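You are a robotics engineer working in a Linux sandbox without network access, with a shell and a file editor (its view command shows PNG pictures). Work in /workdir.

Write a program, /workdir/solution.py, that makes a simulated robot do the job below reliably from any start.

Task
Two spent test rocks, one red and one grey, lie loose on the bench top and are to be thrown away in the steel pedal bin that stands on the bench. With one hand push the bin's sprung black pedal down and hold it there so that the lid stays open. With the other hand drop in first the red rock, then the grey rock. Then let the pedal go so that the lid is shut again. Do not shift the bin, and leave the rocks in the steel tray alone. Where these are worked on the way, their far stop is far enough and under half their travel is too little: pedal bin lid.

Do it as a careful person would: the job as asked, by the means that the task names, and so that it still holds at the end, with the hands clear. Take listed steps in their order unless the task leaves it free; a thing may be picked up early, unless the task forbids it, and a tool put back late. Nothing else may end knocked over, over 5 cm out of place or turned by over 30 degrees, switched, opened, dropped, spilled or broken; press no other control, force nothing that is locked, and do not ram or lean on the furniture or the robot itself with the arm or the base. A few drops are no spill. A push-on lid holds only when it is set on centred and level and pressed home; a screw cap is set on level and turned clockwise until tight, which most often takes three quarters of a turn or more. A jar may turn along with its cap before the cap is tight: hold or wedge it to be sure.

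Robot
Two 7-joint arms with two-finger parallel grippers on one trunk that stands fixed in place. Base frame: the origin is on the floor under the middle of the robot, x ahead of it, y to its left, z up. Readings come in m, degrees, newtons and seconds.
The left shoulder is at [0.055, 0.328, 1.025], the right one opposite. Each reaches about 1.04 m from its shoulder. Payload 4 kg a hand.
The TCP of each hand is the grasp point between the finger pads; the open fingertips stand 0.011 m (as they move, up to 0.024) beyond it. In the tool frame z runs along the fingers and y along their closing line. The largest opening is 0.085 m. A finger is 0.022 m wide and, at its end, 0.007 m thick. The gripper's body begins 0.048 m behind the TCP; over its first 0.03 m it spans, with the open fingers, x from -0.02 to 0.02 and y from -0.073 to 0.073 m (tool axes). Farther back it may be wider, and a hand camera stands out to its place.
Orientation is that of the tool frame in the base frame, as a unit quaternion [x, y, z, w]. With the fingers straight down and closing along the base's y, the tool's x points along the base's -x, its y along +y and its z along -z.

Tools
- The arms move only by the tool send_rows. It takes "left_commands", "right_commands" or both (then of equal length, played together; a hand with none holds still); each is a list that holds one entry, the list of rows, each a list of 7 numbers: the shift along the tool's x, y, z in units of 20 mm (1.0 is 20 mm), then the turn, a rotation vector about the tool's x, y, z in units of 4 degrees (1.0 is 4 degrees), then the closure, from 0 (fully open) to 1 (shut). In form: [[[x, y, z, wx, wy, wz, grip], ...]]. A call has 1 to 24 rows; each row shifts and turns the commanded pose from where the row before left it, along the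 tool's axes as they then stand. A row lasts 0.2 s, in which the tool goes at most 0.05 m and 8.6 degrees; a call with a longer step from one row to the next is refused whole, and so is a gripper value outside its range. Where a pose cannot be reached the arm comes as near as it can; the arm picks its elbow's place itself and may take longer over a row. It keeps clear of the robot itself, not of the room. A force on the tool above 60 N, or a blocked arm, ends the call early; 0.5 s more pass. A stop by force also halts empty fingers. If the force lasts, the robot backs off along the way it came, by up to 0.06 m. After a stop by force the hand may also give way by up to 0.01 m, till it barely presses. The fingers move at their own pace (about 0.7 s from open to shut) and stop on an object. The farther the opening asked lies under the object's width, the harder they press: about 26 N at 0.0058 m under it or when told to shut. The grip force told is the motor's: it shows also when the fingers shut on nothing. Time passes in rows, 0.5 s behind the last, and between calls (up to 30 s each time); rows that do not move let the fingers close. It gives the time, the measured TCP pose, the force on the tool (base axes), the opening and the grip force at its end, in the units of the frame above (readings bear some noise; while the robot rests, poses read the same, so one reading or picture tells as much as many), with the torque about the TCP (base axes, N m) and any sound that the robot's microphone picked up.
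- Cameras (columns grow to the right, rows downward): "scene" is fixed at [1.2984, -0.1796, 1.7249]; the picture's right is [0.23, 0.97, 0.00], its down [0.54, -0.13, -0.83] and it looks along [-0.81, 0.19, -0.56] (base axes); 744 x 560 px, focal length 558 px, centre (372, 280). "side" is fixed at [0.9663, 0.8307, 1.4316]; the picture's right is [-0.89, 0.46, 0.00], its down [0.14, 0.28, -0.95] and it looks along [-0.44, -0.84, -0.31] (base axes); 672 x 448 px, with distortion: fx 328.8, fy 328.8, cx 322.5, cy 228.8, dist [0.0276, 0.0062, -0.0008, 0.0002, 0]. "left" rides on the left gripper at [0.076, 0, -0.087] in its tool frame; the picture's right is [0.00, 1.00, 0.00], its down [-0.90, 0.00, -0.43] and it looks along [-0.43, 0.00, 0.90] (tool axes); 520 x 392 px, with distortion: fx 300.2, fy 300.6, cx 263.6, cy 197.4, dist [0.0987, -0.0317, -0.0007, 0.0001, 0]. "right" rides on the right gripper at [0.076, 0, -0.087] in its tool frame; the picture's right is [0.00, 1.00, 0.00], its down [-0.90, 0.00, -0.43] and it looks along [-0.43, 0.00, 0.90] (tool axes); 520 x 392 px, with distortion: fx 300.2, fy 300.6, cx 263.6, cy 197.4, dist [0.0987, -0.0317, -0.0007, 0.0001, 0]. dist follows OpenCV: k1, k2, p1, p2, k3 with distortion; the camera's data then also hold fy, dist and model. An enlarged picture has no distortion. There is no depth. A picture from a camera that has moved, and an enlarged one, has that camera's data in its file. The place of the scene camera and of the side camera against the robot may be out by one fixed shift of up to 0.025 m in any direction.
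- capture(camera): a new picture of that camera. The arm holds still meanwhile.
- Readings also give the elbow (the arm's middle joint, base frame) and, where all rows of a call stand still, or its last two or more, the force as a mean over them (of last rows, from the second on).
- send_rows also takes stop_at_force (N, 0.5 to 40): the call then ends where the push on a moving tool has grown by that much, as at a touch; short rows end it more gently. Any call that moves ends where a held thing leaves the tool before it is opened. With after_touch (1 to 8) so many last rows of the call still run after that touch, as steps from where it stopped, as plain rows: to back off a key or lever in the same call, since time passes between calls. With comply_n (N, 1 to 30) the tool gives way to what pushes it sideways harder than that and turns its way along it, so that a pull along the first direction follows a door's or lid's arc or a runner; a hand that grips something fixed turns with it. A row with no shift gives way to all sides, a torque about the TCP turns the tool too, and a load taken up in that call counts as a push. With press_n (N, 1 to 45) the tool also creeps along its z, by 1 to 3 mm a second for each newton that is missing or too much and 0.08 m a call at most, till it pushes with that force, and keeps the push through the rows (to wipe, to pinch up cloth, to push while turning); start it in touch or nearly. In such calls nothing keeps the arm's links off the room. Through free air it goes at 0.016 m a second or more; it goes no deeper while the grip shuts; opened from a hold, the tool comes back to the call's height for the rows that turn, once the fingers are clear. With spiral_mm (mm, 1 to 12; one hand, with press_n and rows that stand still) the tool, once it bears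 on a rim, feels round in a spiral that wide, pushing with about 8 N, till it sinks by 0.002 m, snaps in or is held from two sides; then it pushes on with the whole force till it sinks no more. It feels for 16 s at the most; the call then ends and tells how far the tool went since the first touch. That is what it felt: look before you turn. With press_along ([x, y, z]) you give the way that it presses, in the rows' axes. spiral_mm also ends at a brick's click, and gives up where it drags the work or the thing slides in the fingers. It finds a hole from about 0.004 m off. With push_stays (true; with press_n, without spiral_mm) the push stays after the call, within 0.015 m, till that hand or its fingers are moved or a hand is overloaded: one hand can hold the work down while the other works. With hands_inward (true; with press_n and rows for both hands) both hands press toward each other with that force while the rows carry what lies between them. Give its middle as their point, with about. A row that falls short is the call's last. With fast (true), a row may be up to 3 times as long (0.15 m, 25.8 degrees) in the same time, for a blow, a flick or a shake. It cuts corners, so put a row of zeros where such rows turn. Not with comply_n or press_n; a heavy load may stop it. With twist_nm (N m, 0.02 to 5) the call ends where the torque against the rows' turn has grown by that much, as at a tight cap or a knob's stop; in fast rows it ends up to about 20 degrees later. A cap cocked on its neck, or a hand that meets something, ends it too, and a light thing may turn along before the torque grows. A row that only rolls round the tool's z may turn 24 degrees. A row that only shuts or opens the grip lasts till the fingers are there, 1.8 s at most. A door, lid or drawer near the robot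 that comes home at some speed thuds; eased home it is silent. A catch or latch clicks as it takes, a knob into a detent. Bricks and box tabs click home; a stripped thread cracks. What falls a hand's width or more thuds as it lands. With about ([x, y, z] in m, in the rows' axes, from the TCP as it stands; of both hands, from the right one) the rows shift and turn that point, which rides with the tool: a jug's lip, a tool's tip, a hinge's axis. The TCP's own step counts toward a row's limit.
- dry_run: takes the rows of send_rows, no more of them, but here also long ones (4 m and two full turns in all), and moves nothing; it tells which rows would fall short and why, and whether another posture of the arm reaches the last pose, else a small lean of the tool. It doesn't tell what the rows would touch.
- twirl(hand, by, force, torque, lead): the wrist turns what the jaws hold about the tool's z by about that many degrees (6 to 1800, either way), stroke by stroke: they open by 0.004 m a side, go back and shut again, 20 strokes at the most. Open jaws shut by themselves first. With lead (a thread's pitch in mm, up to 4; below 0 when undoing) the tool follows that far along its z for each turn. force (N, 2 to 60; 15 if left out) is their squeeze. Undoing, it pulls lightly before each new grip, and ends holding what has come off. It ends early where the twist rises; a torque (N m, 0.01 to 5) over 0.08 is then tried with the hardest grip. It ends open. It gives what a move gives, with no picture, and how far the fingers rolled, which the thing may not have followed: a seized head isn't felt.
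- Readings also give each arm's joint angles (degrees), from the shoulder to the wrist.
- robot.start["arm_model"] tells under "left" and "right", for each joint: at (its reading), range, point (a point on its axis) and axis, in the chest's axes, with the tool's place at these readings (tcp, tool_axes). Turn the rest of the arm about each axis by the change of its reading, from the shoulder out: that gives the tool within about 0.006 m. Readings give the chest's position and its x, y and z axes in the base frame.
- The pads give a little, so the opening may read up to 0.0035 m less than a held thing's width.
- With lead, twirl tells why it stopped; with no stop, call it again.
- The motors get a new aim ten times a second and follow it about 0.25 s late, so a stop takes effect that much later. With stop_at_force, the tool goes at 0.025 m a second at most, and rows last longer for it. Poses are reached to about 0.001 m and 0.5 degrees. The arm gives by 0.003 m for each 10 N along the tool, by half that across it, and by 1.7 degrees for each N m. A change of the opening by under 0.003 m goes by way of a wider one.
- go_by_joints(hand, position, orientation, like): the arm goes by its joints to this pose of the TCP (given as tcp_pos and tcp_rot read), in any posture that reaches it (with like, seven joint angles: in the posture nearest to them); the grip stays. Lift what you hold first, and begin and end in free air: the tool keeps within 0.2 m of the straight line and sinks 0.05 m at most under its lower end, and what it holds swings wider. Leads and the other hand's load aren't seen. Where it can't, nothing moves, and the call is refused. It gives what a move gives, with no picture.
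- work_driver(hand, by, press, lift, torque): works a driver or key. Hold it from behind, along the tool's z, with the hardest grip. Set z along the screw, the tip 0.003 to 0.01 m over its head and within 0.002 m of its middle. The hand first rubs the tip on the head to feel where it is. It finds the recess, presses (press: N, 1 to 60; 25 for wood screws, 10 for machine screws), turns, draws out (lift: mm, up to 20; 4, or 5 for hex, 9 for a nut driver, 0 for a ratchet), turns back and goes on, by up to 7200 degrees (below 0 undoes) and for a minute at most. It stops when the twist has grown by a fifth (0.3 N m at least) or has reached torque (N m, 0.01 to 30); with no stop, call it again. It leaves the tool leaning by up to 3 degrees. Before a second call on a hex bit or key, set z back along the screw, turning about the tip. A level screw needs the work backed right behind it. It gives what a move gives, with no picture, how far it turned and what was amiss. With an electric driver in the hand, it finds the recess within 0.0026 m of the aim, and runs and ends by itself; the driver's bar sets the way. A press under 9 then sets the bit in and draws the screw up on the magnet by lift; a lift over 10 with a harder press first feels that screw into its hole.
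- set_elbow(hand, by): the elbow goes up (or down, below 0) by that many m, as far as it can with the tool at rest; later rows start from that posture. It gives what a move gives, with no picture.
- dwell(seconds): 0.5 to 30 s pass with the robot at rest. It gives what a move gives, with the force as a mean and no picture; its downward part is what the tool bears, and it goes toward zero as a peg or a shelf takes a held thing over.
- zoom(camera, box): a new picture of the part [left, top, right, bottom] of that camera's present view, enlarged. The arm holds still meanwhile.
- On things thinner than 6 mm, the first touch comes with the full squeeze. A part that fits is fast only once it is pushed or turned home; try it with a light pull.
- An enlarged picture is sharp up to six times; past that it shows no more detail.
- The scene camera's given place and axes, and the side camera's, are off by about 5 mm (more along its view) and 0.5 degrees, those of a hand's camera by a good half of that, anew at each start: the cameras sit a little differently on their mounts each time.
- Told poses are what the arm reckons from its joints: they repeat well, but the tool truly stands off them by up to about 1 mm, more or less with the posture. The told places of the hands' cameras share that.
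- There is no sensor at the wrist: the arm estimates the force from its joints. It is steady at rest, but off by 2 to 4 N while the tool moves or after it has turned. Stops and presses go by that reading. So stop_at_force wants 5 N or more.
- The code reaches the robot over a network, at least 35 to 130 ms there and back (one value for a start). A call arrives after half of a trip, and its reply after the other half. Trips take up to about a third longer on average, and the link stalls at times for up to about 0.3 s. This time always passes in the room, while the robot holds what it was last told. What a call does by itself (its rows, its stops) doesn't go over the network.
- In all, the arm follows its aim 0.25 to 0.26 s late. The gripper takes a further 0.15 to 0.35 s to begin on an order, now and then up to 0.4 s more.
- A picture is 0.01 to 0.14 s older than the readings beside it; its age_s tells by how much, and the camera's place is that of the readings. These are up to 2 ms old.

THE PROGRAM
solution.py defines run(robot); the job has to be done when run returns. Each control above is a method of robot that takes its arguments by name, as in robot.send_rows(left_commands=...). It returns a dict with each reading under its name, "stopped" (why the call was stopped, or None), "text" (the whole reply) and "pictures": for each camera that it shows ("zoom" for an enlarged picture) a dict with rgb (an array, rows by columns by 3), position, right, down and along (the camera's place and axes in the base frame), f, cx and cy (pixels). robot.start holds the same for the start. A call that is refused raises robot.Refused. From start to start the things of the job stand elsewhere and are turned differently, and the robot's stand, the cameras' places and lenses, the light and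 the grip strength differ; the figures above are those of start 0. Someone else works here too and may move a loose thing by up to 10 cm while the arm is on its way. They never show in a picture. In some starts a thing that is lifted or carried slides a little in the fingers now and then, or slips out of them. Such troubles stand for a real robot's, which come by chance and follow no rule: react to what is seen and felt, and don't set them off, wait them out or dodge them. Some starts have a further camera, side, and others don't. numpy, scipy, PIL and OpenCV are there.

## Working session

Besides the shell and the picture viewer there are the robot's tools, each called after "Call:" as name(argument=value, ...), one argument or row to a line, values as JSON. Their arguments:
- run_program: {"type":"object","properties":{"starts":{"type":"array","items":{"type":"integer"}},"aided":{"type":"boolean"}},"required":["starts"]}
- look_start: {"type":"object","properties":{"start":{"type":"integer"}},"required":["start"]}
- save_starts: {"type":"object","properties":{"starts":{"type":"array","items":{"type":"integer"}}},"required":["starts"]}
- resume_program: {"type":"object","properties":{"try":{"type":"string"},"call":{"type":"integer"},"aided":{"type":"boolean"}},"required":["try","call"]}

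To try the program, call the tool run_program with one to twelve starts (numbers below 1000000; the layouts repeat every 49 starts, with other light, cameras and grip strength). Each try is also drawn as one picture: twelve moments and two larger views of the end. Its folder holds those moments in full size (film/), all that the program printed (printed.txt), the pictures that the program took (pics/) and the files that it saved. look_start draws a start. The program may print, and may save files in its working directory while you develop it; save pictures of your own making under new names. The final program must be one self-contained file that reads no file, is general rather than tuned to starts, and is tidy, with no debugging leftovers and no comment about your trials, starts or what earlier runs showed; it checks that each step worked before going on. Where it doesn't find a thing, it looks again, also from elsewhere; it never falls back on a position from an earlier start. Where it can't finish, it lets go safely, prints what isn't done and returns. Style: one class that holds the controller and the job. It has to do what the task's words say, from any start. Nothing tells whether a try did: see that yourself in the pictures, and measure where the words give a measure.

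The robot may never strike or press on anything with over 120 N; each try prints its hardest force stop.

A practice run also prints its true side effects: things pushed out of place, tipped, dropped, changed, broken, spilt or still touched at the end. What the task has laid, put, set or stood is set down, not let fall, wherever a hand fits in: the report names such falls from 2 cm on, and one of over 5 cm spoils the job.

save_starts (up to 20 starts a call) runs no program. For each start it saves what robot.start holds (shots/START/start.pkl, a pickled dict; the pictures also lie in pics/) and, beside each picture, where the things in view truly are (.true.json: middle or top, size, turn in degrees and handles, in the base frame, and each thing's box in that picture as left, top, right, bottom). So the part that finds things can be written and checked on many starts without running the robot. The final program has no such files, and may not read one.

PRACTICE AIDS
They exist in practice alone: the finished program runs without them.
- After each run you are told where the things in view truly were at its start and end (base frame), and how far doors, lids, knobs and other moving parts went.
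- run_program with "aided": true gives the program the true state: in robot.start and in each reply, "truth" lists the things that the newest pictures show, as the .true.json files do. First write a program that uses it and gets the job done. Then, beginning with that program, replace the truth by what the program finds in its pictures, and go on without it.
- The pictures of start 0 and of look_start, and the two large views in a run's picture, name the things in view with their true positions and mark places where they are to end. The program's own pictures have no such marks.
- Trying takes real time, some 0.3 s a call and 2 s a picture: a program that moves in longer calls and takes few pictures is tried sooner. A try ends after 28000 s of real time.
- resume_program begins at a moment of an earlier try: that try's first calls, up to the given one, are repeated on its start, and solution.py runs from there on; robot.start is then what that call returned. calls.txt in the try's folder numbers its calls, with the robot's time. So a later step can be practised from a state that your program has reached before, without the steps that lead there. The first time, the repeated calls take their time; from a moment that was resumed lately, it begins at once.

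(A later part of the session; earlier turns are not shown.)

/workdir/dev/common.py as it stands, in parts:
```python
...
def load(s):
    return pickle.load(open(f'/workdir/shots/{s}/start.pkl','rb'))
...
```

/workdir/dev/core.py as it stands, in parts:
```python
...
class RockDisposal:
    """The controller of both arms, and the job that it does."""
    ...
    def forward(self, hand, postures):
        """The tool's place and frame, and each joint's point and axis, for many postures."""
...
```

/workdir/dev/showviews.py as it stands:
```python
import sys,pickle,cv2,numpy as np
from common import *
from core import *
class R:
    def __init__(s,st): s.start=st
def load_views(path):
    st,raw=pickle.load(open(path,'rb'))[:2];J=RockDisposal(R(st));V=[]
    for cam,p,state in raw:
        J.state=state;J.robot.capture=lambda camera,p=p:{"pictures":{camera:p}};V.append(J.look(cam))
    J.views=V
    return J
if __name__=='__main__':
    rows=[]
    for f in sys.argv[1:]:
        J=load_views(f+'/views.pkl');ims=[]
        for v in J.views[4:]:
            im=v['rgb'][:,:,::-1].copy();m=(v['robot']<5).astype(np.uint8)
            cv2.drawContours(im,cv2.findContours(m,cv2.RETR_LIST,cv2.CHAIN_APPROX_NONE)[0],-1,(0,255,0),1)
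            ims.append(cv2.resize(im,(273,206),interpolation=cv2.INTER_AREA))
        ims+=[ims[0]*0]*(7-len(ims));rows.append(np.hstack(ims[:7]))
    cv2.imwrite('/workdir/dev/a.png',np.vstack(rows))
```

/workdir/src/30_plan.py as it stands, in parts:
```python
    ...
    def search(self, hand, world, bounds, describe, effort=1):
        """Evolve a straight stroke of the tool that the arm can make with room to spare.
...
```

Call:
run_program(
  starts=[983,991,995,996,1001,1003,1005,1007,1008,1009,1010,1014],
)

```text
start 983: the program ran to its end; ended at 221 s after 110 calls; force stops 0; side effects: none; picture: runs/023_start983/film.png
truly, at the start (base frame, m): pedal bin lid middle [0.67, -0.345, 1.138], turned to -0.0 degrees (shut 0.0, open 94.0); test rock middle [0.512, -0.169, 0.789], turned -53.0 degrees; pedal bin middle [0.67, -0.344, 0.947], turned 0.0 degrees; test rock middle [0.648, 0.009, 0.789], turned 154.0 degrees
truly, at the end (base frame, m): pedal bin lid middle [0.67, -0.345, 1.138], turned to -0.0 degrees (shut 0.0, open 94.0); test rock middle [0.587, -0.363, 0.807], turned -119.0 degrees; pedal bin middle [0.67, -0.344, 0.947], turned 0.0 degrees; test rock middle [0.629, -0.256, 0.82], turned -108.0 degrees
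truly, parts that move: pedal bin lid turns from 0 (shut) to 94 (open) degrees: -0 at the start, -0 to 68.2 on the way, -0 at the end; pedal turns from 0 (shut) to 6 (open) degrees: -0 at the start, -0 to 6.5 on the way, -0 at the end; bench scale tare button slides from 0 (shut) to 2 (open) mm: -0 at the start, -0 to -0 on the way, -0 at the end
Done: both rocks are in the bin and its lid is shut.

start 991: the program ran to its end; ended at 242 s after 120 calls; force stops 0; side effects: none; picture: runs/023_start991/film.png
truly, at the start (base frame, m): pedal bin lid middle [0.72, -0.28, 1.138], turned to -0.0 degrees (shut 0.0, open 94.0); test rock middle [0.682, -0.059, 0.789], turned -162.0 degrees; pedal bin middle [0.72, -0.279, 0.947], turned 0.0 degrees; test rock middle [0.697, 0.202, 0.789], turned -177.0 degrees
truly, at the end (base frame, m): pedal bin lid middle [0.721, -0.28, 1.138], turned to -0.0 degrees (shut 0.0, open 94.0); test rock middle [0.707, -0.346, 0.813], turned -124.0 degrees; pedal bin middle [0.721, -0.279, 0.947], turned 0.0 degrees; test rock middle [0.779, -0.327, 0.815], turned -100.0 degrees
truly, parts that move: pedal bin lid turns from 0 (shut) to 94 (open) degrees: -0 at the start, -0 to 68.2 on the way, -0 at the end; pedal turns from 0 (shut) to 6 (open) degrees: -0 at the start, -0 to 6.5 on the way, -0 at the end; bench scale tare button slides from 0 (shut) to 2 (open) mm: -0 at the start, -0 to -0 on the way, -0 at the end
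Done: both rocks are in the bin and its lid is shut.

start 995: the program ran to its end; ended at 231 s after 110 calls; force stops 0; side effects: none; picture: runs/023_start995/film.png
truly, at the start (base frame, m): pedal bin lid middle [0.67, -0.25, 1.138], turned to -0.0 degrees (shut 0.0, open 94.0); test rock middle [0.624, -0.022, 0.789], turned 101.0 degrees; pedal bin middle [0.67, -0.249, 0.947], turned 0.0 degrees; test rock middle [0.606, 0.216, 0.789], turned 15.0 degrees; pedal middle [0.67, -0.399, 0.814], turned to -0.0 degrees (shut 0.0, open 6.0)
truly, at the end (base frame, m): pedal bin lid middle [0.67, -0.25, 1.138], turned to -0.0 degrees (shut 0.0, open 94.0); test rock middle [0.732, -0.267, 0.808], turned 137.0 degrees; pedal bin middle [0.67, -0.249, 0.948], turned 0.0 degrees; test rock middle [0.649, -0.341, 0.814], turned -162.0 degrees
truly, parts that move: pedal bin lid turns from 0 (shut) to 94 (open) degrees: -0 at the start, -0 to 68.2 on the way, -0 at the end; pedal turns from 0 (shut) to 6 (open) degrees: -0 at the start, -0 to 6.5 on the way, -0 at the end; bench scale tare button slides from 0 (shut) to 2 (open) mm: -0 at the start, -0 to -0 on the way, -0 at the end
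Done: both rocks are in the bin and its lid is shut.

start 996: the program ran to its end; ended at 245 s after 116 calls; force stops 0; side effects: none; picture: runs/023_start996/film.png
truly, at the start (base frame, m): pedal bin lid middle [0.738, -0.151, 1.138], turned to -0.0 degrees (shut 0.0, open 94.0); test rock middle [0.661, 0.015, 0.789], turned 100.0 degrees; pedal bin middle [0.738, -0.15, 0.947], turned 0.0 degrees; test rock middle [0.611, 0.199, 0.789], turned 132.0 degrees
truly, at the end (base frame, m): pedal bin lid middle [0.739, -0.151, 1.138], turned to -0.0 degrees (shut 0.0, open 94.0); test rock middle [0.734, -0.065, 0.813], turned -115.0 degrees; pedal bin middle [0.739, -0.15, 0.947], turned 0.0 degrees; test rock middle [0.687, -0.227, 0.812], turned -32.0 degrees
truly, parts that move: pedal bin lid turns from 0 (shut) to 94 (open) degrees: -0 at the start, -0 to 68.2 on the way, -0 at the end; pedal turns from 0 (shut) to 6 (open) degrees: -0 at the start, -0 to 6.5 on the way, -0 at the end; bench scale tare button slides from 0 (shut) to 2 (open) mm: -0 at the start, -0 to -0 on the way, -0 at the end
Done: both rocks are in the bin and its lid is shut.

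start 1001: the program ran to its end; ended at 233 s after 110 calls; force stops 0; side effects: none; picture: runs/023_start1001/film.png
truly, at the start (base frame, m): pedal bin lid middle [0.614, -0.101, 1.138], turned to -0.0 degrees (shut 0.0, open 94.0); test rock middle [0.632, 0.088, 0.789], turned 3.0 degrees; pedal bin middle [0.614, -0.1, 0.947], turned 0.0 degrees; test rock middle [0.62, 0.351, 0.789], turned -39.0 degrees; pedal middle [0.614, -0.25, 0.814], turned to -0.0 degrees (shut 0.0, open 6.0)
truly, at the end (base frame, m): pedal bin lid middle [0.614, -0.101, 1.138], turned to -0.0 degrees (shut 0.0, open 94.0); test rock middle [0.703, -0.101, 0.807], turned -97.0 degrees; pedal bin middle [0.614, -0.1, 0.947], turned 0.0 degrees; test rock middle [0.698, -0.141, 0.812], turned 4.0 degrees
truly, parts that move: pedal bin lid turns from 0 (shut) to 94 (open) degrees: -0 at the start, -0 to 68.2 on the way, -0 at the end; pedal turns from 0 (shut) to 6 (open) degrees: -0 at the start, -0 to 6.5 on the way, -0 at the end; bench scale tare button slides from 0 (shut) to 2 (open) mm: -0 at the start, -0 to -0 on the way, -0 at the end
Done: both rocks are in the bin and its lid is shut.

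start 1003: the program ran to its end; ended at 236 s after 120 calls; force stops 0; side effects: none; picture: runs/023_start1003/film.png
truly, at the start (base frame, m): pedal bin lid middle [0.713, -0.101, 1.138], turned to -0.0 degrees (shut 0.0, open 94.0); test rock middle [0.641, 0.068, 0.789], turned 62.0 degrees; pedal bin middle [0.713, -0.1, 0.947], turned 0.0 degrees; test rock middle [0.818, 0.314, 0.789], turned 172.0 degrees
truly, at the end (base frame, m): pedal bin lid middle [0.714, -0.101, 1.138], turned to -0.0 degrees (shut 0.0, open 94.0); test rock middle [0.739, -0.188, 0.819], turned 140.0 degrees; pedal bin middle [0.714, -0.1, 0.947], turned 0.0 degrees; test rock middle [0.795, -0.132, 0.812], turned 29.0 degrees
truly, parts that move: pedal bin lid turns from 0 (shut) to 94 (open) degrees: -0 at the start, -0 to 68.2 on the way, -0 at the end; pedal turns from 0 (shut) to 6 (open) degrees: -0 at the start, -0 to 6.5 on the way, -0 at the end; bench scale tare button slides from 0 (shut) to 2 (open) mm: -0 at the start, -0 to -0 on the way, -0 at the end
Done: both rocks are in the bin and its lid is shut.

start 1005: the program ran to its end; ended at 259 s after 125 calls; force stops 0; side effects: none; picture: runs/023_start1005/film.png
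truly, at the start (base frame, m): pedal bin lid middle [0.686, -0.274, 1.138], turned to -0.0 degrees (shut 0.0, open 94.0); test rock middle [0.656, 0.079, 0.789], turned -91.0 degrees; pedal bin middle [0.685, -0.274, 0.947], turned 82.0 degrees; test rock middle [0.5, 0.311, 0.789], turned -161.0 degrees; soil tamper middle [0.582, 0.13, 0.842], turned -90.0 degrees
truly, at the end (base frame, m): pedal bin lid middle [0.686, -0.274, 1.138], turned to -0.0 degrees (shut 0.0, open 94.0); test rock middle [0.614, -0.219, 0.813], turned -146.0 degrees; pedal bin middle [0.685, -0.274, 0.947], turned 82.0 degrees; test rock middle [0.664, -0.361, 0.815], turned -129.0 degrees
truly, parts that move: pedal bin lid turns from 0 (shut) to 94 (open) degrees: -0 at the start, -0 to 68.2 on the way, -0 at the end; bench scale tare button slides from 0 (shut) to 2 (open) mm: -0 at the start, -0 to -0 on the way, -0 at the end; pedal turns from 0 (shut) to 6 (open) degrees: -0 at the start, -0 to 6.5 on the way, -0 at the end
Done: both rocks are in the bin and its lid is shut.

start 1007: the program ran to its end; ended at 260 s after 122 calls; force stops 0; side effects: none; picture: runs/023_start1007/film.png
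truly, at the start (base frame, m): pedal bin lid middle [0.647, -0.172, 1.138], turned to -0.0 degrees (shut 0.0, open 94.0); test rock middle [0.523, 0.036, 0.789], turned 161.0 degrees; pedal bin middle [0.647, -0.171, 0.947], turned 24.0 degrees; test rock middle [0.574, 0.214, 0.789], turned -36.0 degrees
truly, at the end (base frame, m): pedal bin lid middle [0.648, -0.172, 1.138], turned to -0.0 degrees (shut 0.0, open 94.0); test rock middle [0.64, -0.149, 0.813], turned -62.0 degrees; pedal bin middle [0.647, -0.171, 0.947], turned 24.0 degrees; test rock middle [0.585, -0.233, 0.818], turned 153.0 degrees
truly, parts that move: pedal bin lid turns from 0 (shut) to 94 (open) degrees: -0 at the start, -0 to 68.2 on the way, -0 at the end; pedal turns from 0 (shut) to 6 (open) degrees: -0 at the start, -0 to 6.5 on the way, -0 at the end; bench scale tare button slides from 0 (shut) to 2 (open) mm: -0 at the start, -0 to -0 on the way, -0 at the end
Done: both rocks are in the bin and its lid is shut.

start 1008: the program ran to its end; ended at 239 s after 114 calls; force stops 0; side effects: none; picture: runs/023_start1008/film.png
truly, at the start (base frame, m): pedal bin lid middle [0.579, -0.101, 1.138], turned to -0.0 degrees (shut 0.0, open 94.0); test rock middle [0.493, 0.374, 0.789], turned 90.0 degrees; pedal bin middle [0.579, -0.1, 0.947], turned 0.0 degrees; test rock middle [0.479, 0.444, 0.789], turned 113.0 degrees; pedal middle [0.579, -0.25, 0.814], turned to -0.0 degrees (shut 0.0, open 6.0); soil tamper middle [0.649, 0.18, 0.842], turned -90.0 degrees
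truly, at the end (base frame, m): pedal bin lid middle [0.579, -0.101, 1.138], turned to -0.0 degrees (shut 0.0, open 94.0); test rock middle [0.631, -0.07, 0.813], turned -16.0 degrees; pedal bin middle [0.579, -0.1, 0.947], turned 0.0 degrees; test rock middle [0.502, -0.136, 0.813], turned 138.0 degrees
truly, parts that move: pedal bin lid turns from 0 (shut) to 94 (open) degrees: -0 at the start, -0 to 68.2 on the way, -0 at the end; pedal turns from 0 (shut) to 6 (open) degrees: -0 at the start, -0 to 6.5 on the way, -0 at the end; bench scale tare button slides from 0 (shut) to 2 (open) mm: -0 at the start, -0 to -0 on the way, -0 at the end
Done: both rocks are in the bin and its lid is shut.

start 1009: the program ran to its end; ended at 242 s after 118 calls; force stops 0; side effects: none; picture: runs/023_start1009/film.png
truly, at the start (base frame, m): pedal bin lid middle [0.676, -0.221, 1.138], turned to -0.0 degrees (shut 0.0, open 94.0); test rock middle [0.604, 0.079, 0.789], turned 103.0 degrees; pedal bin middle [0.675, -0.221, 0.947], turned 84.0 degrees; test rock middle [0.652, 0.207, 0.789], turned -73.0 degrees
truly, at the end (base frame, m): pedal bin lid middle [0.677, -0.221, 1.138], turned to -0.0 degrees (shut 0.0, open 94.0); test rock middle [0.747, -0.159, 0.817], turned -159.0 degrees; pedal bin middle [0.675, -0.221, 0.947], turned 84.0 degrees; test rock middle [0.674, -0.146, 0.812], turned -152.0 degrees
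truly, parts that move: pedal bin lid turns from 0 (shut) to 94 (open) degrees: -0 at the start, -0 to 68.2 on the way, -0 at the end; pedal turns from 0 (shut) to 6 (open) degrees: -0 at the start, -0 to 6.5 on the way, -0 at the end; bench scale tare button slides from 0 (shut) to 2 (open) mm: -0 at the start, -0 to -0 on the way, -0 at the end
Done: both rocks are in the bin and its lid is shut.

start 1010: the program ran to its end; ended at 241 s after 112 calls; force stops 0; side effects: none; picture: runs/023_start1010/film.png
truly, at the start (base frame, m): pedal bin lid middle [0.683, -0.15, 1.138], turned to -0.0 degrees (shut 0.0, open 94.0); test rock middle [0.464, 0.202, 0.789], turned 164.0 degrees; pedal bin middle [0.682, -0.151, 0.947], turned 120.0 degrees; test rock middle [0.516, 0.35, 0.789], turned 105.0 degrees
truly, at the end (base frame, m): pedal bin lid middle [0.683, -0.15, 1.138], turned to -0.0 degrees (shut 0.0, open 94.0); test rock middle [0.672, -0.186, 0.813], turned -30.0 degrees; pedal bin middle [0.683, -0.151, 0.947], turned 120.0 degrees; test rock middle [0.67, -0.244, 0.814], turned -176.0 degrees
truly, parts that move: pedal bin lid turns from 0 (shut) to 94 (open) degrees: -0 at the start, -0 to 68.2 on the way, -0 at the end; pedal turns from 0 (shut) to 6 (open) degrees: -0 at the start, -0 to 6.5 on the way, -0 at the end
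Done: both rocks are in the bin and its lid is shut.

start 1014: the program ran to its end; ended at 218 s after 108 calls; force stops 0; side effects: none; picture: runs/023_start1014/film.png
truly, at the start (base frame, m): pedal bin lid middle [0.641, -0.229, 1.138], turned to -0.0 degrees (shut 0.0, open 94.0); test rock middle [0.535, 0.142, 0.789], turned -115.0 degrees; pedal bin middle [0.64, -0.23, 0.947], turned 119.0 degrees; test rock middle [0.609, 0.261, 0.789], turned -59.0 degrees
truly, at the end (base frame, m): pedal bin lid middle [0.641, -0.229, 1.138], turned to -0.0 degrees (shut 0.0, open 94.0); test rock middle [0.672, -0.296, 0.807], turned -174.0 degrees; pedal bin middle [0.64, -0.23, 0.947], turned 119.0 degrees; test rock middle [0.598, -0.166, 0.812], turned 158.0 degrees
truly, parts that move: pedal bin lid turns from 0 (shut) to 94 (open) degrees: -0 at the start, -0 to 68.2 on the way, -0 at the end; pedal turns from 0 (shut) to 6 (open) degrees: -0 at the start, -0 to 6.5 on the way, -0 at the end; bench scale tare button slides from 0 (shut) to 2 (open) mm: -0 at the start, -0 to -0 on the way, -0 at the end
Done: both rocks are in the bin and its lid is shut.
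```

```bash
cd /workdir && python3 dev/anom.py 023 130
```

```text
023_start1001 {'pick': '0.044', 'drop': '0.026', 'read': '0.026'} early
023_start1003 {'pick': '0.029', 'drop': '0.031', 'read': '0.026'}   95.7 53 pinch red -> False
023_start1005
     {'pick': '0.064', 'drop': '0.016', 'read': '0.009'}
     
      126.9 58 REFUSED go_by_joints it found no way there; nothing moved [-9.0, 68.0, -38.0, 27.0, 128.0, -3.0, 68.0] from [-3.0, 60.0,
      126.9 58 REFUSED go_by_joints it found no way there; nothing moved [0.0, 62.0, -42.0, 35.0, 116.0, -4.0, 65.0] from [-3.0, 60.0, 
      126.9 58 REFUSED go_by_joints it found no way there; nothing moved [-4.0, 62.0, -42.0, 36.0, 117.0, -5.0, 56.0] from [-3.0, 60.0,
      126.9 58 REFUSED go_by_joints it found no way there; nothing moved [2.0, 60.0, -40.0, 39.0, 112.0, -10.0, 65.0] from [-3.0, 60.0,
      126.9 58 REFUSED go_by_joints it found no way there; nothing moved [1.0, 62.0, -40.0, 35.0, 117.0, -5.0, 69.0] from [-3.0, 60.0, 
      126.9 58 travel left -> False
      126.9 58 drop red -> False
      126.9 58 REFUSED go_by_joints it found no way there; nothing moved [9.0, 61.0, -9.0, 31.0, 83.0, -19.0, 71.0] from [-3.0, 60.0, -
     lidthud
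023_start1007 {'pick': '0.064', 'drop': '0.017', 'read': '0.027'} 
023_start1008 {'pick': '0.064', 'drop': '0.029', 'read': '0.027'} 
023_start1009
     {'pick': '0.052', 'drop': '0.027', 'read': '0.013'}
     
      116.3 56 REFUSED go_by_joints it found no way there; nothing moved [-1.0, 62.0, -32.0, 38.0, 111.0, -10.0, 60.0] from [-3.3, 51.4
      116.3 56 REFUSED go_by_joints it found no way there; nothing moved [0.0, 54.0, -36.0, 50.0, 89.0, -1.0, 49.0] from [-3.3, 51.4, -
      116.3 56 REFUSED go_by_joints it found no way there; nothing moved [-4.0, 54.0, -38.0, 53.0, 84.0, -9.0, 52.0] from [-3.3, 51.4, 
      116.3 56 REFUSED go_by_joints it found no way there; nothing moved [1.0, 56.0, -40.0, 49.0, 110.0, -26.0, 75.0] from [-3.3, 51.4,
      116.3 56 REFUSED go_by_joints it found no way there; nothing moved [-1.0, 52.0, -41.0, 53.0, 113.0, -4.0, 65.0] from [-3.3, 51.4,
      116.3 56 travel left -> False
      116.3 56 drop red -> False
     lidthud
      225.9 102 LIKE [-55.0, 2.0, -26.0, 57.0, 25.0, 48.0, -149.0] miss [13.0, -1.0, 14.0, 1.0, -2.0, -1.0, 1.0] elbow off 0.004
023_start1010 {'pick': '0.062', 'drop': '0.041', 'read': '0.013'} 
023_start1014 {'pick': '0.042', 'drop': '0.029', 'read': '0.018'} early
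023_start983 {'pick': '0.045', 'drop': '0.023', 'read': '0.026'}  lidthud
023_start991
     {'pick': '0.059', 'drop': '0.027', 'read': '0.026'}
     
      113.0 63 lid_is_open left scene -> None
      241.7 120 lid_is_open scene right left -> None
023_start995 {'pick': '0.064', 'drop': '0.038', 'read': '0.027'} 
023_start996
     {'pick': '0.063', 'drop': '0.036', 'read': '0.026'}
     
     lidthud
      244.7 116 lid_is_open scene right left -> None
```

```bash
cd /workdir && for s in 1005 1009; do echo == $s; awk '/> drop red/{p=1} p' runs/023_start$s/log.txt | cut -c1-260 | head -32; done
```

```text
== 1005
 117.9  55   > drop red
 117.9  55     plan_drop left 1 -> gap 0.015 cost 0.038 genes [0.015, 0.033, -0.018, -1.455, 1.283, 0.11, 0.43, 0.531]
 126.9  58     REFUSED go_by_joints it found no way there; nothing moved [-9.0, 68.0, -38.0, 27.0, 128.0, -3.0, 68.0] from [-3.0, 60.0, -40.2, 31.9, 91.3, 32.7, 49.7]
 126.9  58     go_to left  -> False
 126.9  58     REFUSED go_by_joints it found no way there; nothing moved [0.0, 62.0, -42.0, 35.0, 116.0, -4.0, 65.0] from [-3.0, 60.0, -40.2, 31.9, 91.3, 32.7, 49.7]
 126.9  58     go_to left  -> False
 126.9  58     REFUSED go_by_joints it found no way there; nothing moved [-4.0, 62.0, -42.0, 36.0, 117.0, -5.0, 56.0] from [-3.0, 60.0, -40.2, 31.9, 91.3, 32.7, 49.7]
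 126.9  58     go_to left  -> False
 126.9  58     REFUSED go_by_joints it found no way there; nothing moved [2.0, 60.0, -40.0, 39.0, 112.0, -10.0, 65.0] from [-3.0, 60.0, -40.2, 31.9, 91.3, 32.7, 49.7]
 126.9  58     go_to left  -> False
 126.9  58     REFUSED go_by_joints it found no way there; nothing moved [1.0, 62.0, -40.0, 35.0, 117.0, -5.0, 69.0] from [-3.0, 60.0, -40.2, 31.9, 91.3, 32.7, 49.7]
 126.9  58     go_to left  -> False
 126.9  58     travel left  -> False
 126.9  58   drop red  -> False
 126.9  58   > drop red
 126.9  58     plan_drop left 1 -> gap 0.018 cost 0.038 genes [0.003, 0.047, -0.039, -1.573, 1.426, 0.177, 0.422, 0.571]
 126.9  58     REFUSED go_by_joints it found no way there; nothing moved [9.0, 61.0, -9.0, 31.0, 83.0, -19.0, 71.0] from [-3.0, 60.0, -40.2, 31.9, 91.3, 32.7, 49.7]
 126.9  58     go_to left  -> False
 141.1  63     keep_pedal_down  -> None
 141.1  63       height -0.0034 [-3.1, 1.2, 14.8]
 141.1  64     look left #13
 141.1  65     look scene #14
 141.1  65     lid_is_open left scene  -> True
 146.6  67     !! send_rows None ['heard: thud'] [([0.834, -0.347, 0.81], [-2.5, 1.2, 13.8], 0.0), ([0.688, -0.214, 1.161], [-1.3, 0.3, 1.9], 0.0605)]
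 146.6  67     set_opening left  -> 0.060
 148.6  68   drop red  -> True
 148.6  68 dispose red  -> None
 148.6  68 > dispose grey
 148.6  68   > fetch grey
 149.4  69     keep_pedal_down  -> None
 149.4  69       height -0.0035 [-4.1, 1.1, 16.2]
 151.5  70     set_opening left  -> 0.072
== 1009
 110.3  54   > drop red
 110.3  54     plan_drop left 1 -> gap 0.017 cost 0.037 genes [0.043, 0.022, -0.018, -1.488, 1.225, 0.282, 0.345, 0.133]
 116.3  56     REFUSED go_by_joints it found no way there; nothing moved [-1.0, 62.0, -32.0, 38.0, 111.0, -10.0, 60.0] from [-3.3, 51.4, -40.5, 54.3, 68.2, 25.3, 37.8]
 116.3  56     go_to left  -> False
 116.3  56     REFUSED go_by_joints it found no way there; nothing moved [0.0, 54.0, -36.0, 50.0, 89.0, -1.0, 49.0] from [-3.3, 51.4, -40.5, 54.3, 68.2, 25.3, 37.8]
 116.3  56     go_to left  -> False
 116.3  56     REFUSED go_by_joints it found no way there; nothing moved [-4.0, 54.0, -38.0, 53.0, 84.0, -9.0, 52.0] from [-3.3, 51.4, -40.5, 54.3, 68.2, 25.3, 37.8]
 116.3  56     go_to left  -> False
 116.3  56     REFUSED go_by_joints it found no way there; nothing moved [1.0, 56.0, -40.0, 49.0, 110.0, -26.0, 75.0] from [-3.3, 51.4, -40.5, 54.3, 68.2, 25.3, 37.8]
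 116.3  56     go_to left  -> False
 116.3  56     REFUSED go_by_joints it found no way there; nothing moved [-1.0, 52.0, -41.0, 53.0, 113.0, -4.0, 65.0] from [-3.3, 51.4, -40.5, 54.3, 68.2, 25.3, 37.8]
 116.3  56     go_to left  -> False
 116.3  56     travel left  -> False
 116.3  56   drop red  -> False
 116.3  56   > drop red
 116.3  56     plan_drop left 1 -> gap 0.031 cost 0.038 genes [0.046, 0.051, -0.051, -1.473, 1.398, -2.876, 0.882, 0.482]
 129.9  60     keep_pedal_down  -> None
 129.9  60       height -0.0040 [-2.7, -0.6, 15.1]
 129.9  61     look left #13
 129.9  61     lid_is_open left scene  -> True
 135.0  63     !! send_rows None ['heard: thud'] [([0.832, -0.289, 0.809], [-2.4, -0.4, 14.8], 0.0), ([0.723, -0.16, 1.173], [-0.5, -0.6, -1.2], 0.0599)]
 135.0  63     set_opening left  -> 0.060
 137.6  64   drop red  -> True
 137.6  64 dispose red  -> None
 137.6  64 > dispose grey
 137.6  64   > fetch grey
 137.6  64     keep_pedal_down  -> None
 137.6  64       height -0.0040 [-2.3, -0.5, 14.5]
 139.4  65     set_opening left  -> 0.072
 139.4  65     plan_pick left 1 -> gap 0.052 cost 0.007 genes [-2.357, -0.378, -0.004]
 146.7  69     > pinch grey
 146.7  70       look left #14
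```

View /workdir/runs/023_start1005/film.png

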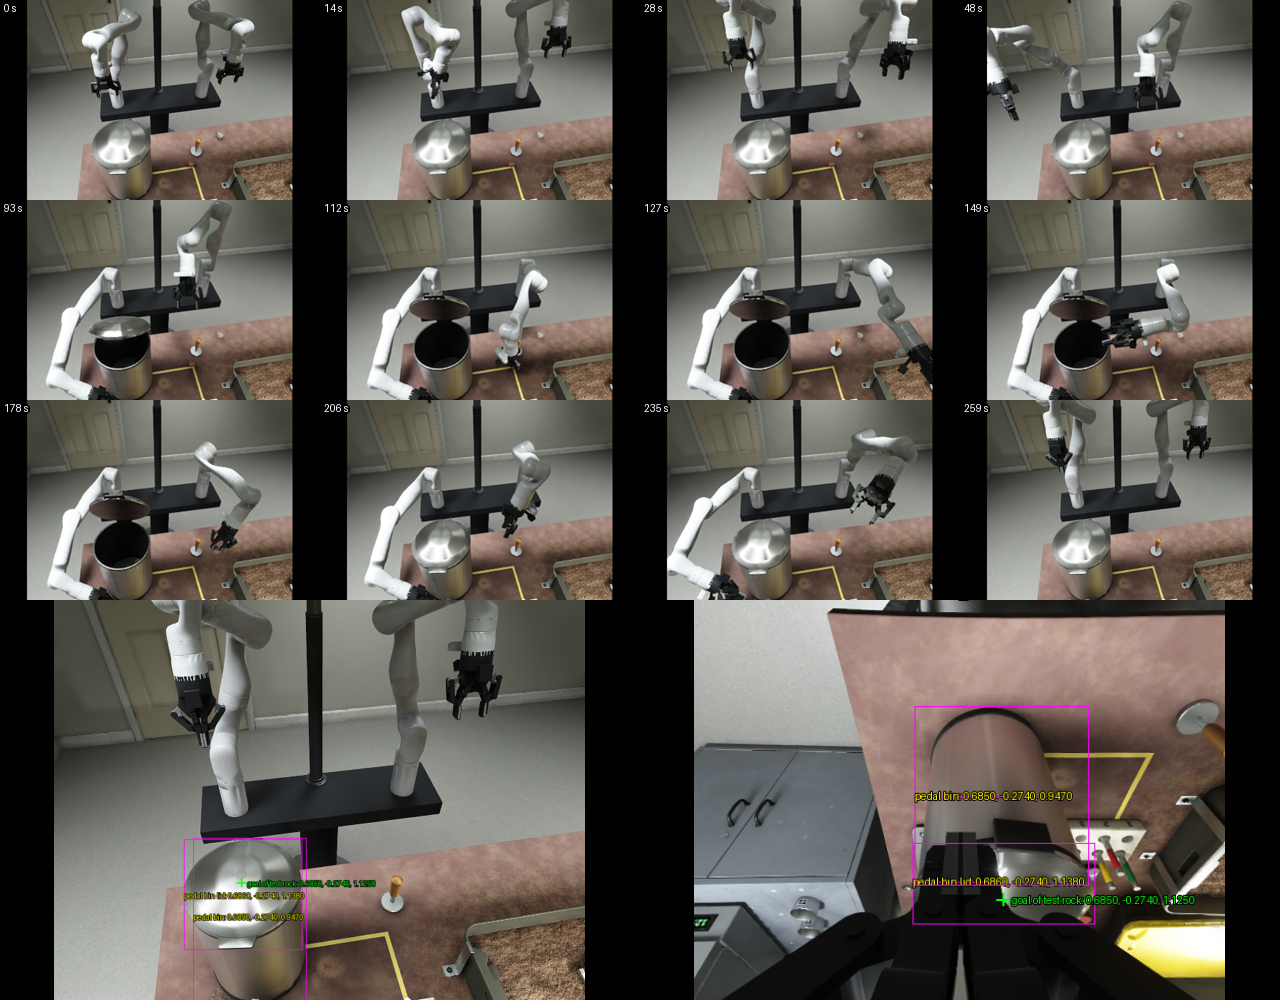

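```bash
cd /workdir/dev && cat > refused.py <<'E'
import glob,re,ast
from showviews import *
for d in sorted(glob.glob('../runs/0[12]*_start*')):
    if not os.path.exists(d+'/log.txt'): continue
    L=open(d+'/log.txt').read().split('\n');J=None
    for i,l in enumerate(L):
        m=re.search(r'REFUSED go_by_joints (.*) (\[.*\]) from (\[.*\])',l)
        if not m: continue
        h=re.search(r'go_to (\w+)',L[i+1])
        if not h: continue
        h=h[1]
        if J is None: J=RockDisposal(R(load(int(d.split('start')[1])%49)))
        q=np.radians([ast.literal_eval(m[2]),ast.literal_eval(m[3])]);p,f,pts,_=J.forward(h,q)
        print(d[8:],h,m[1][:18],m[2].replace('.0',''),'tcp',p[0].round(2),'d %.3f %.3f'%tuple(np.linalg.norm(p-pts[:,1],axis=1)),'wr %.3f'%np.linalg.norm(pts[0,5]-pts[0,1]),'sh',np.linalg.norm(p[0]-[.055,.328*(1 if h=='left' else -1),1.025]).round(3))
E
python3 refused.py | tail -40
```

```text
013_start38 left it found no way th [-166, -85, -61, 32, -48, 15, -12] tcp [1.02 0.45 1.22] d 0.985 0.916 wr 0.706 sh 0.988
013_start38 left it found no way th [-172, -75, -114, 46, -46, -45, 62] tcp [0.96 0.51 1.28] d 0.951 0.998 wr 0.676 sh 0.955
013_start38 left it found no way th [-173, -77, -111, 39, -55, -35, 55] tcp [0.99 0.51 1.26] d 0.974 0.998 wr 0.692 sh 0.978
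013_start68 left it found no way th [4, 92, -147, 29, 51, 62, 77] tcp [ 0.78 -0.08  1.2 ] d 0.849 0.695 wr 0.712 sh 0.85
023_start1005 left it found no way th [-9, 68, -38, 27, 128, -3, 68] tcp [1.06 0.3  1.19] d 1.014 0.971 wr 0.714 sh 1.017
023_start1005 left it found no way th [0, 62, -42, 35, 116, -4, 65] tcp [0.99 0.07 1.24] d 0.994 0.971 wr 0.701 sh 0.997
023_start1005 left it found no way th [-4, 62, -42, 36, 117, -5, 56] tcp [1.01 0.13 1.23] d 0.990 0.971 wr 0.699 sh 0.993
023_start1005 left it found no way th [2, 60, -40, 39, 112, -10, 65] tcp [0.95 0.   1.23] d 0.977 0.971 wr 0.693 sh 0.979
023_start1005 left it found no way th [1, 62, -40, 35, 117, -5, 69] tcp [0.99 0.06 1.23] d 0.993 0.971 wr 0.701 sh 0.996
023_start1005 left it found no way th [9, 61, -9, 31, 83, -19, 71] tcp [0.99 0.03 1.24] d 1.000 0.971 wr 0.709 sh 1.003
023_start1009 left it found no way th [-1, 62, -32, 38, 111, -10, 60] tcp [1.   0.09 1.18] d 0.981 0.894 wr 0.695 sh 0.984
023_start1009 left it found no way th [0, 54, -36, 50, 89, -1, 49] tcp [0.95 0.05 1.2 ] d 0.949 0.894 wr 0.666 sh 0.951
023_start1009 left it found no way th [-4, 54, -38, 53, 84, -9, 52] tcp [0.93 0.05 1.21] d 0.937 0.894 wr 0.658 sh 0.939
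023_start1009 left it found no way th [1, 56, -40, 49, 110, -26, 75] tcp [ 0.85 -0.09  1.23] d 0.918 0.894 wr 0.669 sh 0.919
023_start1009 left it found no way th [-1, 52, -41, 53, 113, -4, 65] tcp [0.91 0.   1.23] d 0.934 0.894 wr 0.658 sh 0.936
```

```bash
cd /workdir && for s in 983 996 1005 1009 991 1010; do echo == $s; grep "choose_tread  ->" runs/023_start$s/log.txt | cut -c1-120;  grep height runs/023_start$s/log.txt | tail -1; awk '/> let_pedal_go/{p=1} p; /let_pedal_go  ->/{p=0}' runs/023_start$s/log.txt | grep -v aside | cut -c1-200 | head -12; done; tail -22 runs/023_start983/calls.txt
```

```text
== 983
  44.8  30 choose_tread  -> gap 0.026 cost 0.013 genes [0.163, -0.0, -0.953, 0.696, -1.846]
 146.0  78       height -0.0033 [-3.8, 0.9, 14.2]
 153.3  82   > let_pedal_go
 167.8  88     !! send_rows None ['heard: thud'] [([0.666, -0.52, 0.84], [-4.7, -0.6, 6.4], 0.0), ([0.374, -0.307, 1.106], [-1.6, -1.0, 0.4], 0.0599)]
 191.3  94   let_pedal_go  -> None
== 996
  45.2  30 choose_tread  -> gap 0.026 cost 0.013 genes [0.163, 0.003, -0.883, 0.698, -1.814]
 171.3  86       height -0.0033 [-6.2, 0.8, 16.8]
 178.1  90   > let_pedal_go
 191.5  95     !! send_rows None ['heard: thud'] [([0.736, -0.324, 0.84], [-2.4, -0.7, 5.6], 0.0), ([0.441, -0.202, 1.17], [0.0, -1.9, 0.6], 0.0605)]
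 215.1 101   let_pedal_go  -> None
== 1005
  52.4  32 choose_tread  -> gap 0.009 cost 0.041 genes [0.164, -0.037, -1.859, 1.039, -0.689]
 185.0  87       height -0.0034 [-2.5, 0.8, 16.1]
 192.3  92   > let_pedal_go
 211.5 100     !! send_rows None ['heard: thud'] [([0.833, -0.347, 0.84], [-0.5, 2.2, 5.0], 0.0), ([0.664, 0.016, 1.126], [1.1, 2.4, -0.4], 0.0605)]
 230.3 105   let_pedal_go  -> None
== 1009
  47.4  31 choose_tread  -> gap 0.013 cost 0.035 genes [0.163, -0.037, -1.807, 1.033, -0.698]
 168.4  80       height -0.0040 [-2.7, 0.0, 14.8]
 176.5  84   > let_pedal_go
 193.4  91     !! send_rows None ['heard: thud'] [([0.831, -0.289, 0.84], [-0.3, 0.2, 2.9], 0.0), ([0.645, 0.11, 1.083], [-1.1, 0.2, 6.7], 0.0596)]
 212.1  96   let_pedal_go  -> None
== 991
  46.9  31 choose_tread  -> gap 0.026 cost 0.013 genes [0.162, 0.008, -0.907, 0.702, -1.857]
 163.2  88       height -0.0029 [-3.0, 0.2, 17.4]
 170.9  92   > let_pedal_go
 211.3 105   let_pedal_go  -> None
== 1010
  42.5  28 choose_tread  -> gap 0.013 cost 0.037 genes [0.16, 0.037, 1.902, 1.028, 2.004]
 175.4  84       height -0.0022 [-2.8, 0.4, 16.5]
 182.6  88   > let_pedal_go
 208.8  96   let_pedal_go  -> None
89 173.0 s send_rows
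90 178.1 s send_rows
91 183.3 s send_rows
92 188.4 s send_rows
93 189.6 s send_rows
94 191.3 s send_rows
95 193.9 s go_by_joints
96 196.6 s go_by_joints
97 199.3 s go_by_joints
98 202.0 s go_by_joints
99 204.6 s go_by_joints
100 207.3 s go_by_joints
101 208.5 s go_by_joints
102 210.5 s go_by_joints
103 212.5 s go_by_joints
104 214.5 s go_by_joints
105 216.6 s go_by_joints
106 218.8 s go_by_joints
107 220.8 s go_by_joints
108 220.9 s capture
109 221.0 s capture
110 221.1 s capture
```

```bash
cd /workdir && cp solution.py /tmp/sol_keep.py && sed -n 84,89p runs/023_start983/calls.txt && cat > solution.py <<'E'
import numpy as np
from scipy.spatial.transform import Rotation
def run(robot):
    s=robot.start
    def go(dz,n):
        nonlocal s
        F=Rotation.from_quat(s['right_tcp_rot']).as_matrix()
        row=(np.array([0,0,dz])@F/n/0.02).tolist()+[0,0,0,1.0]
        s=robot.send_rows(right_commands=[[row]*n])
        print(dz,n,s['right_tcp_pos'],s['right_ft_force'],'thud' in s['text'])
    print(s['right_tcp_pos'],s['right_ft_force'])
    for _ in range(4): go(0.005,3)
    for _ in range(12): go(0.002,10)
E
```

```text
84 156.6 s go_by_joints
85 158.3 s go_by_joints
86 161.5 s send_rows
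87 162.7 s send_rows
88 167.8 s send_rows
89 173.0 s send_rows
```

Call:
resume_program(
  try="023_start983",
  call=86,
)

```text
start 983: the program ran to its end; ended at 197 s after 16 calls; force stops 0; side effects: none; picture: runs/024_start983/film.png
truly, at the start (base frame, m): pedal bin lid middle [0.67, -0.345, 1.138], turned to -0.0 degrees (shut 0.0, open 94.0); test rock middle [0.512, -0.169, 0.789], turned -53.0 degrees; pedal bin middle [0.67, -0.344, 0.947], turned 0.0 degrees; test rock middle [0.648, 0.009, 0.789], turned 154.0 degrees
truly, at the end (base frame, m): pedal bin lid middle [0.67, -0.345, 1.138], turned to -0.0 degrees (shut 0.0, open 94.0); test rock middle [0.587, -0.363, 0.807], turned -119.0 degrees; pedal bin middle [0.67, -0.344, 0.947], turned 0.0 degrees; test rock middle [0.629, -0.256, 0.82], turned -108.0 degrees; pedal middle [0.671, -0.494, 0.814], turned to -0.0 degrees (shut 0.0, open 6.0); bench scale tare button middle [0.924, -0.435, 0.794], slid to -0.0 (shut 0.0, open 0.002); bench scale middle [1.01, -0.38, 0.784], turned -90.0 degrees; weighing cup middle [0.98, -0.21, 0.815], turned -90.0 degrees
truly, parts that move: pedal bin lid turns from 0 (shut) to 94 (open) degrees: -0 at the start, -0 to 68.2 on the way, -0 at the end; pedal turns from 0 (shut) to 6 (open) degrees: -0 at the start, -0 to 6.5 on the way, -0 at the end; bench scale tare button slides from 0 (shut) to 2 (open) mm: -0 at the start, -0 to -0 on the way, -0 at the end
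[0.6656, -0.5196, 0.8317] [-3.9, -1.6, 6.2]
0.005 3 [0.6659, -0.5195, 0.8369] [-4.6, -1.2, 7.2] False
0.005 3 [0.666, -0.5195, 0.8404] [-4.3, -1.4, 3.9] True
0.005 3 [0.6661, -0.5193, 0.8416] [-1.7, -0.6, -1.7] False
0.005 3 [0.666, -0.5194, 0.8474] [-1.3, 0.3, -3.1] False
0.002 10 [0.6651, -0.519, 0.8491] [-1.0, 1.0, -2.4] False
0.002 10 [0.6651, -0.5195, 0.8512] [-1.5, 0.9, -2.3] False
0.002 10 [0.6646, -0.5191, 0.8532] [-1.5, 0.6, -1.7] False
0.002 10 [0.6635, -0.52, 0.8553] [-0.8, 0.5, -1.4] False
0.002 10 [0.6636, -0.52, 0.8572] [-0.8, 0.4, -1.4] False
0.002 10 [0.6625, -0.5198, 0.8595] [-0.4, 0.6, -1.4] False
0.002 10 [0.6614, -0.5197, 0.8616] [0.6, 0.8, -1.2] False
0.002 10 [0.6616, -0.5196, 0.8637] [0.2, 1.0, -1.2] False
0.002 10 [0.6605, -0.5194, 0.8658] [0.3, 0.6, -0.4] False
0.002 10 [0.6604, -0.5205, 0.8679] [1.1, 0.6, -0.4] False
0.002 10 [0.6595, -0.5203, 0.8699] [0.3, 0.6, -0.5] False
0.002 10 [0.6594, -0.5205, 0.8722] [0.1, 1.2, -0.5] False
```

```bash
cd /workdir && cp /tmp/sol_keep.py solution.py && awk '/> fetch red/{p=1} p; /fetch red  ->/{p=0}' runs/023_start1003/log.txt | cut -c1-160 | head -30
```

```text
  76.6  43   > fetch red
  76.6  43     keep_pedal_down  -> None
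  76.6  43       height -0.0018 [-6.9, -0.6, 14.8]
  78.3  44     set_opening left  -> 0.072
  78.3  44     plan_pick left 1 -> gap 0.033 cost 0.015 genes [0.002, 0.325, -0.017]
  83.3  46     > pinch red
  83.3  47       look left #11
  83.3  47       find_rock red  -> rock [0.635, 0.071]
  86.6  49       look left #12
  86.6  49       find_rock red  -> rock [0.637, 0.073]
  91.2  51       set_opening left  -> 0.042
  93.0  52       set_opening left  -> 0.073
  95.7  53     pinch red  -> False
  95.7  53     keep_pedal_down  -> None
  95.7  53       height -0.0018 [-6.0, -1.1, 14.6]
  97.0  54     set_opening left  -> 0.073
  97.0  54     plan_pick left 1 -> gap 0.018 cost 0.026 genes [-1.831, -0.331, -0.017]
 103.7  57     > pinch red
 103.7  58       look left #13
 103.7  58       find_rock red  -> rock [0.639, 0.074]
 107.0  60       look left #14
 107.0  60       find_rock red  -> rock [0.641, 0.073]
 111.8  62       set_opening left  -> 0.048
 113.2  63       set_opening left  -> 0.048
 115.8  64     pinch red  -> True
 115.8  64   fetch red  -> True
```

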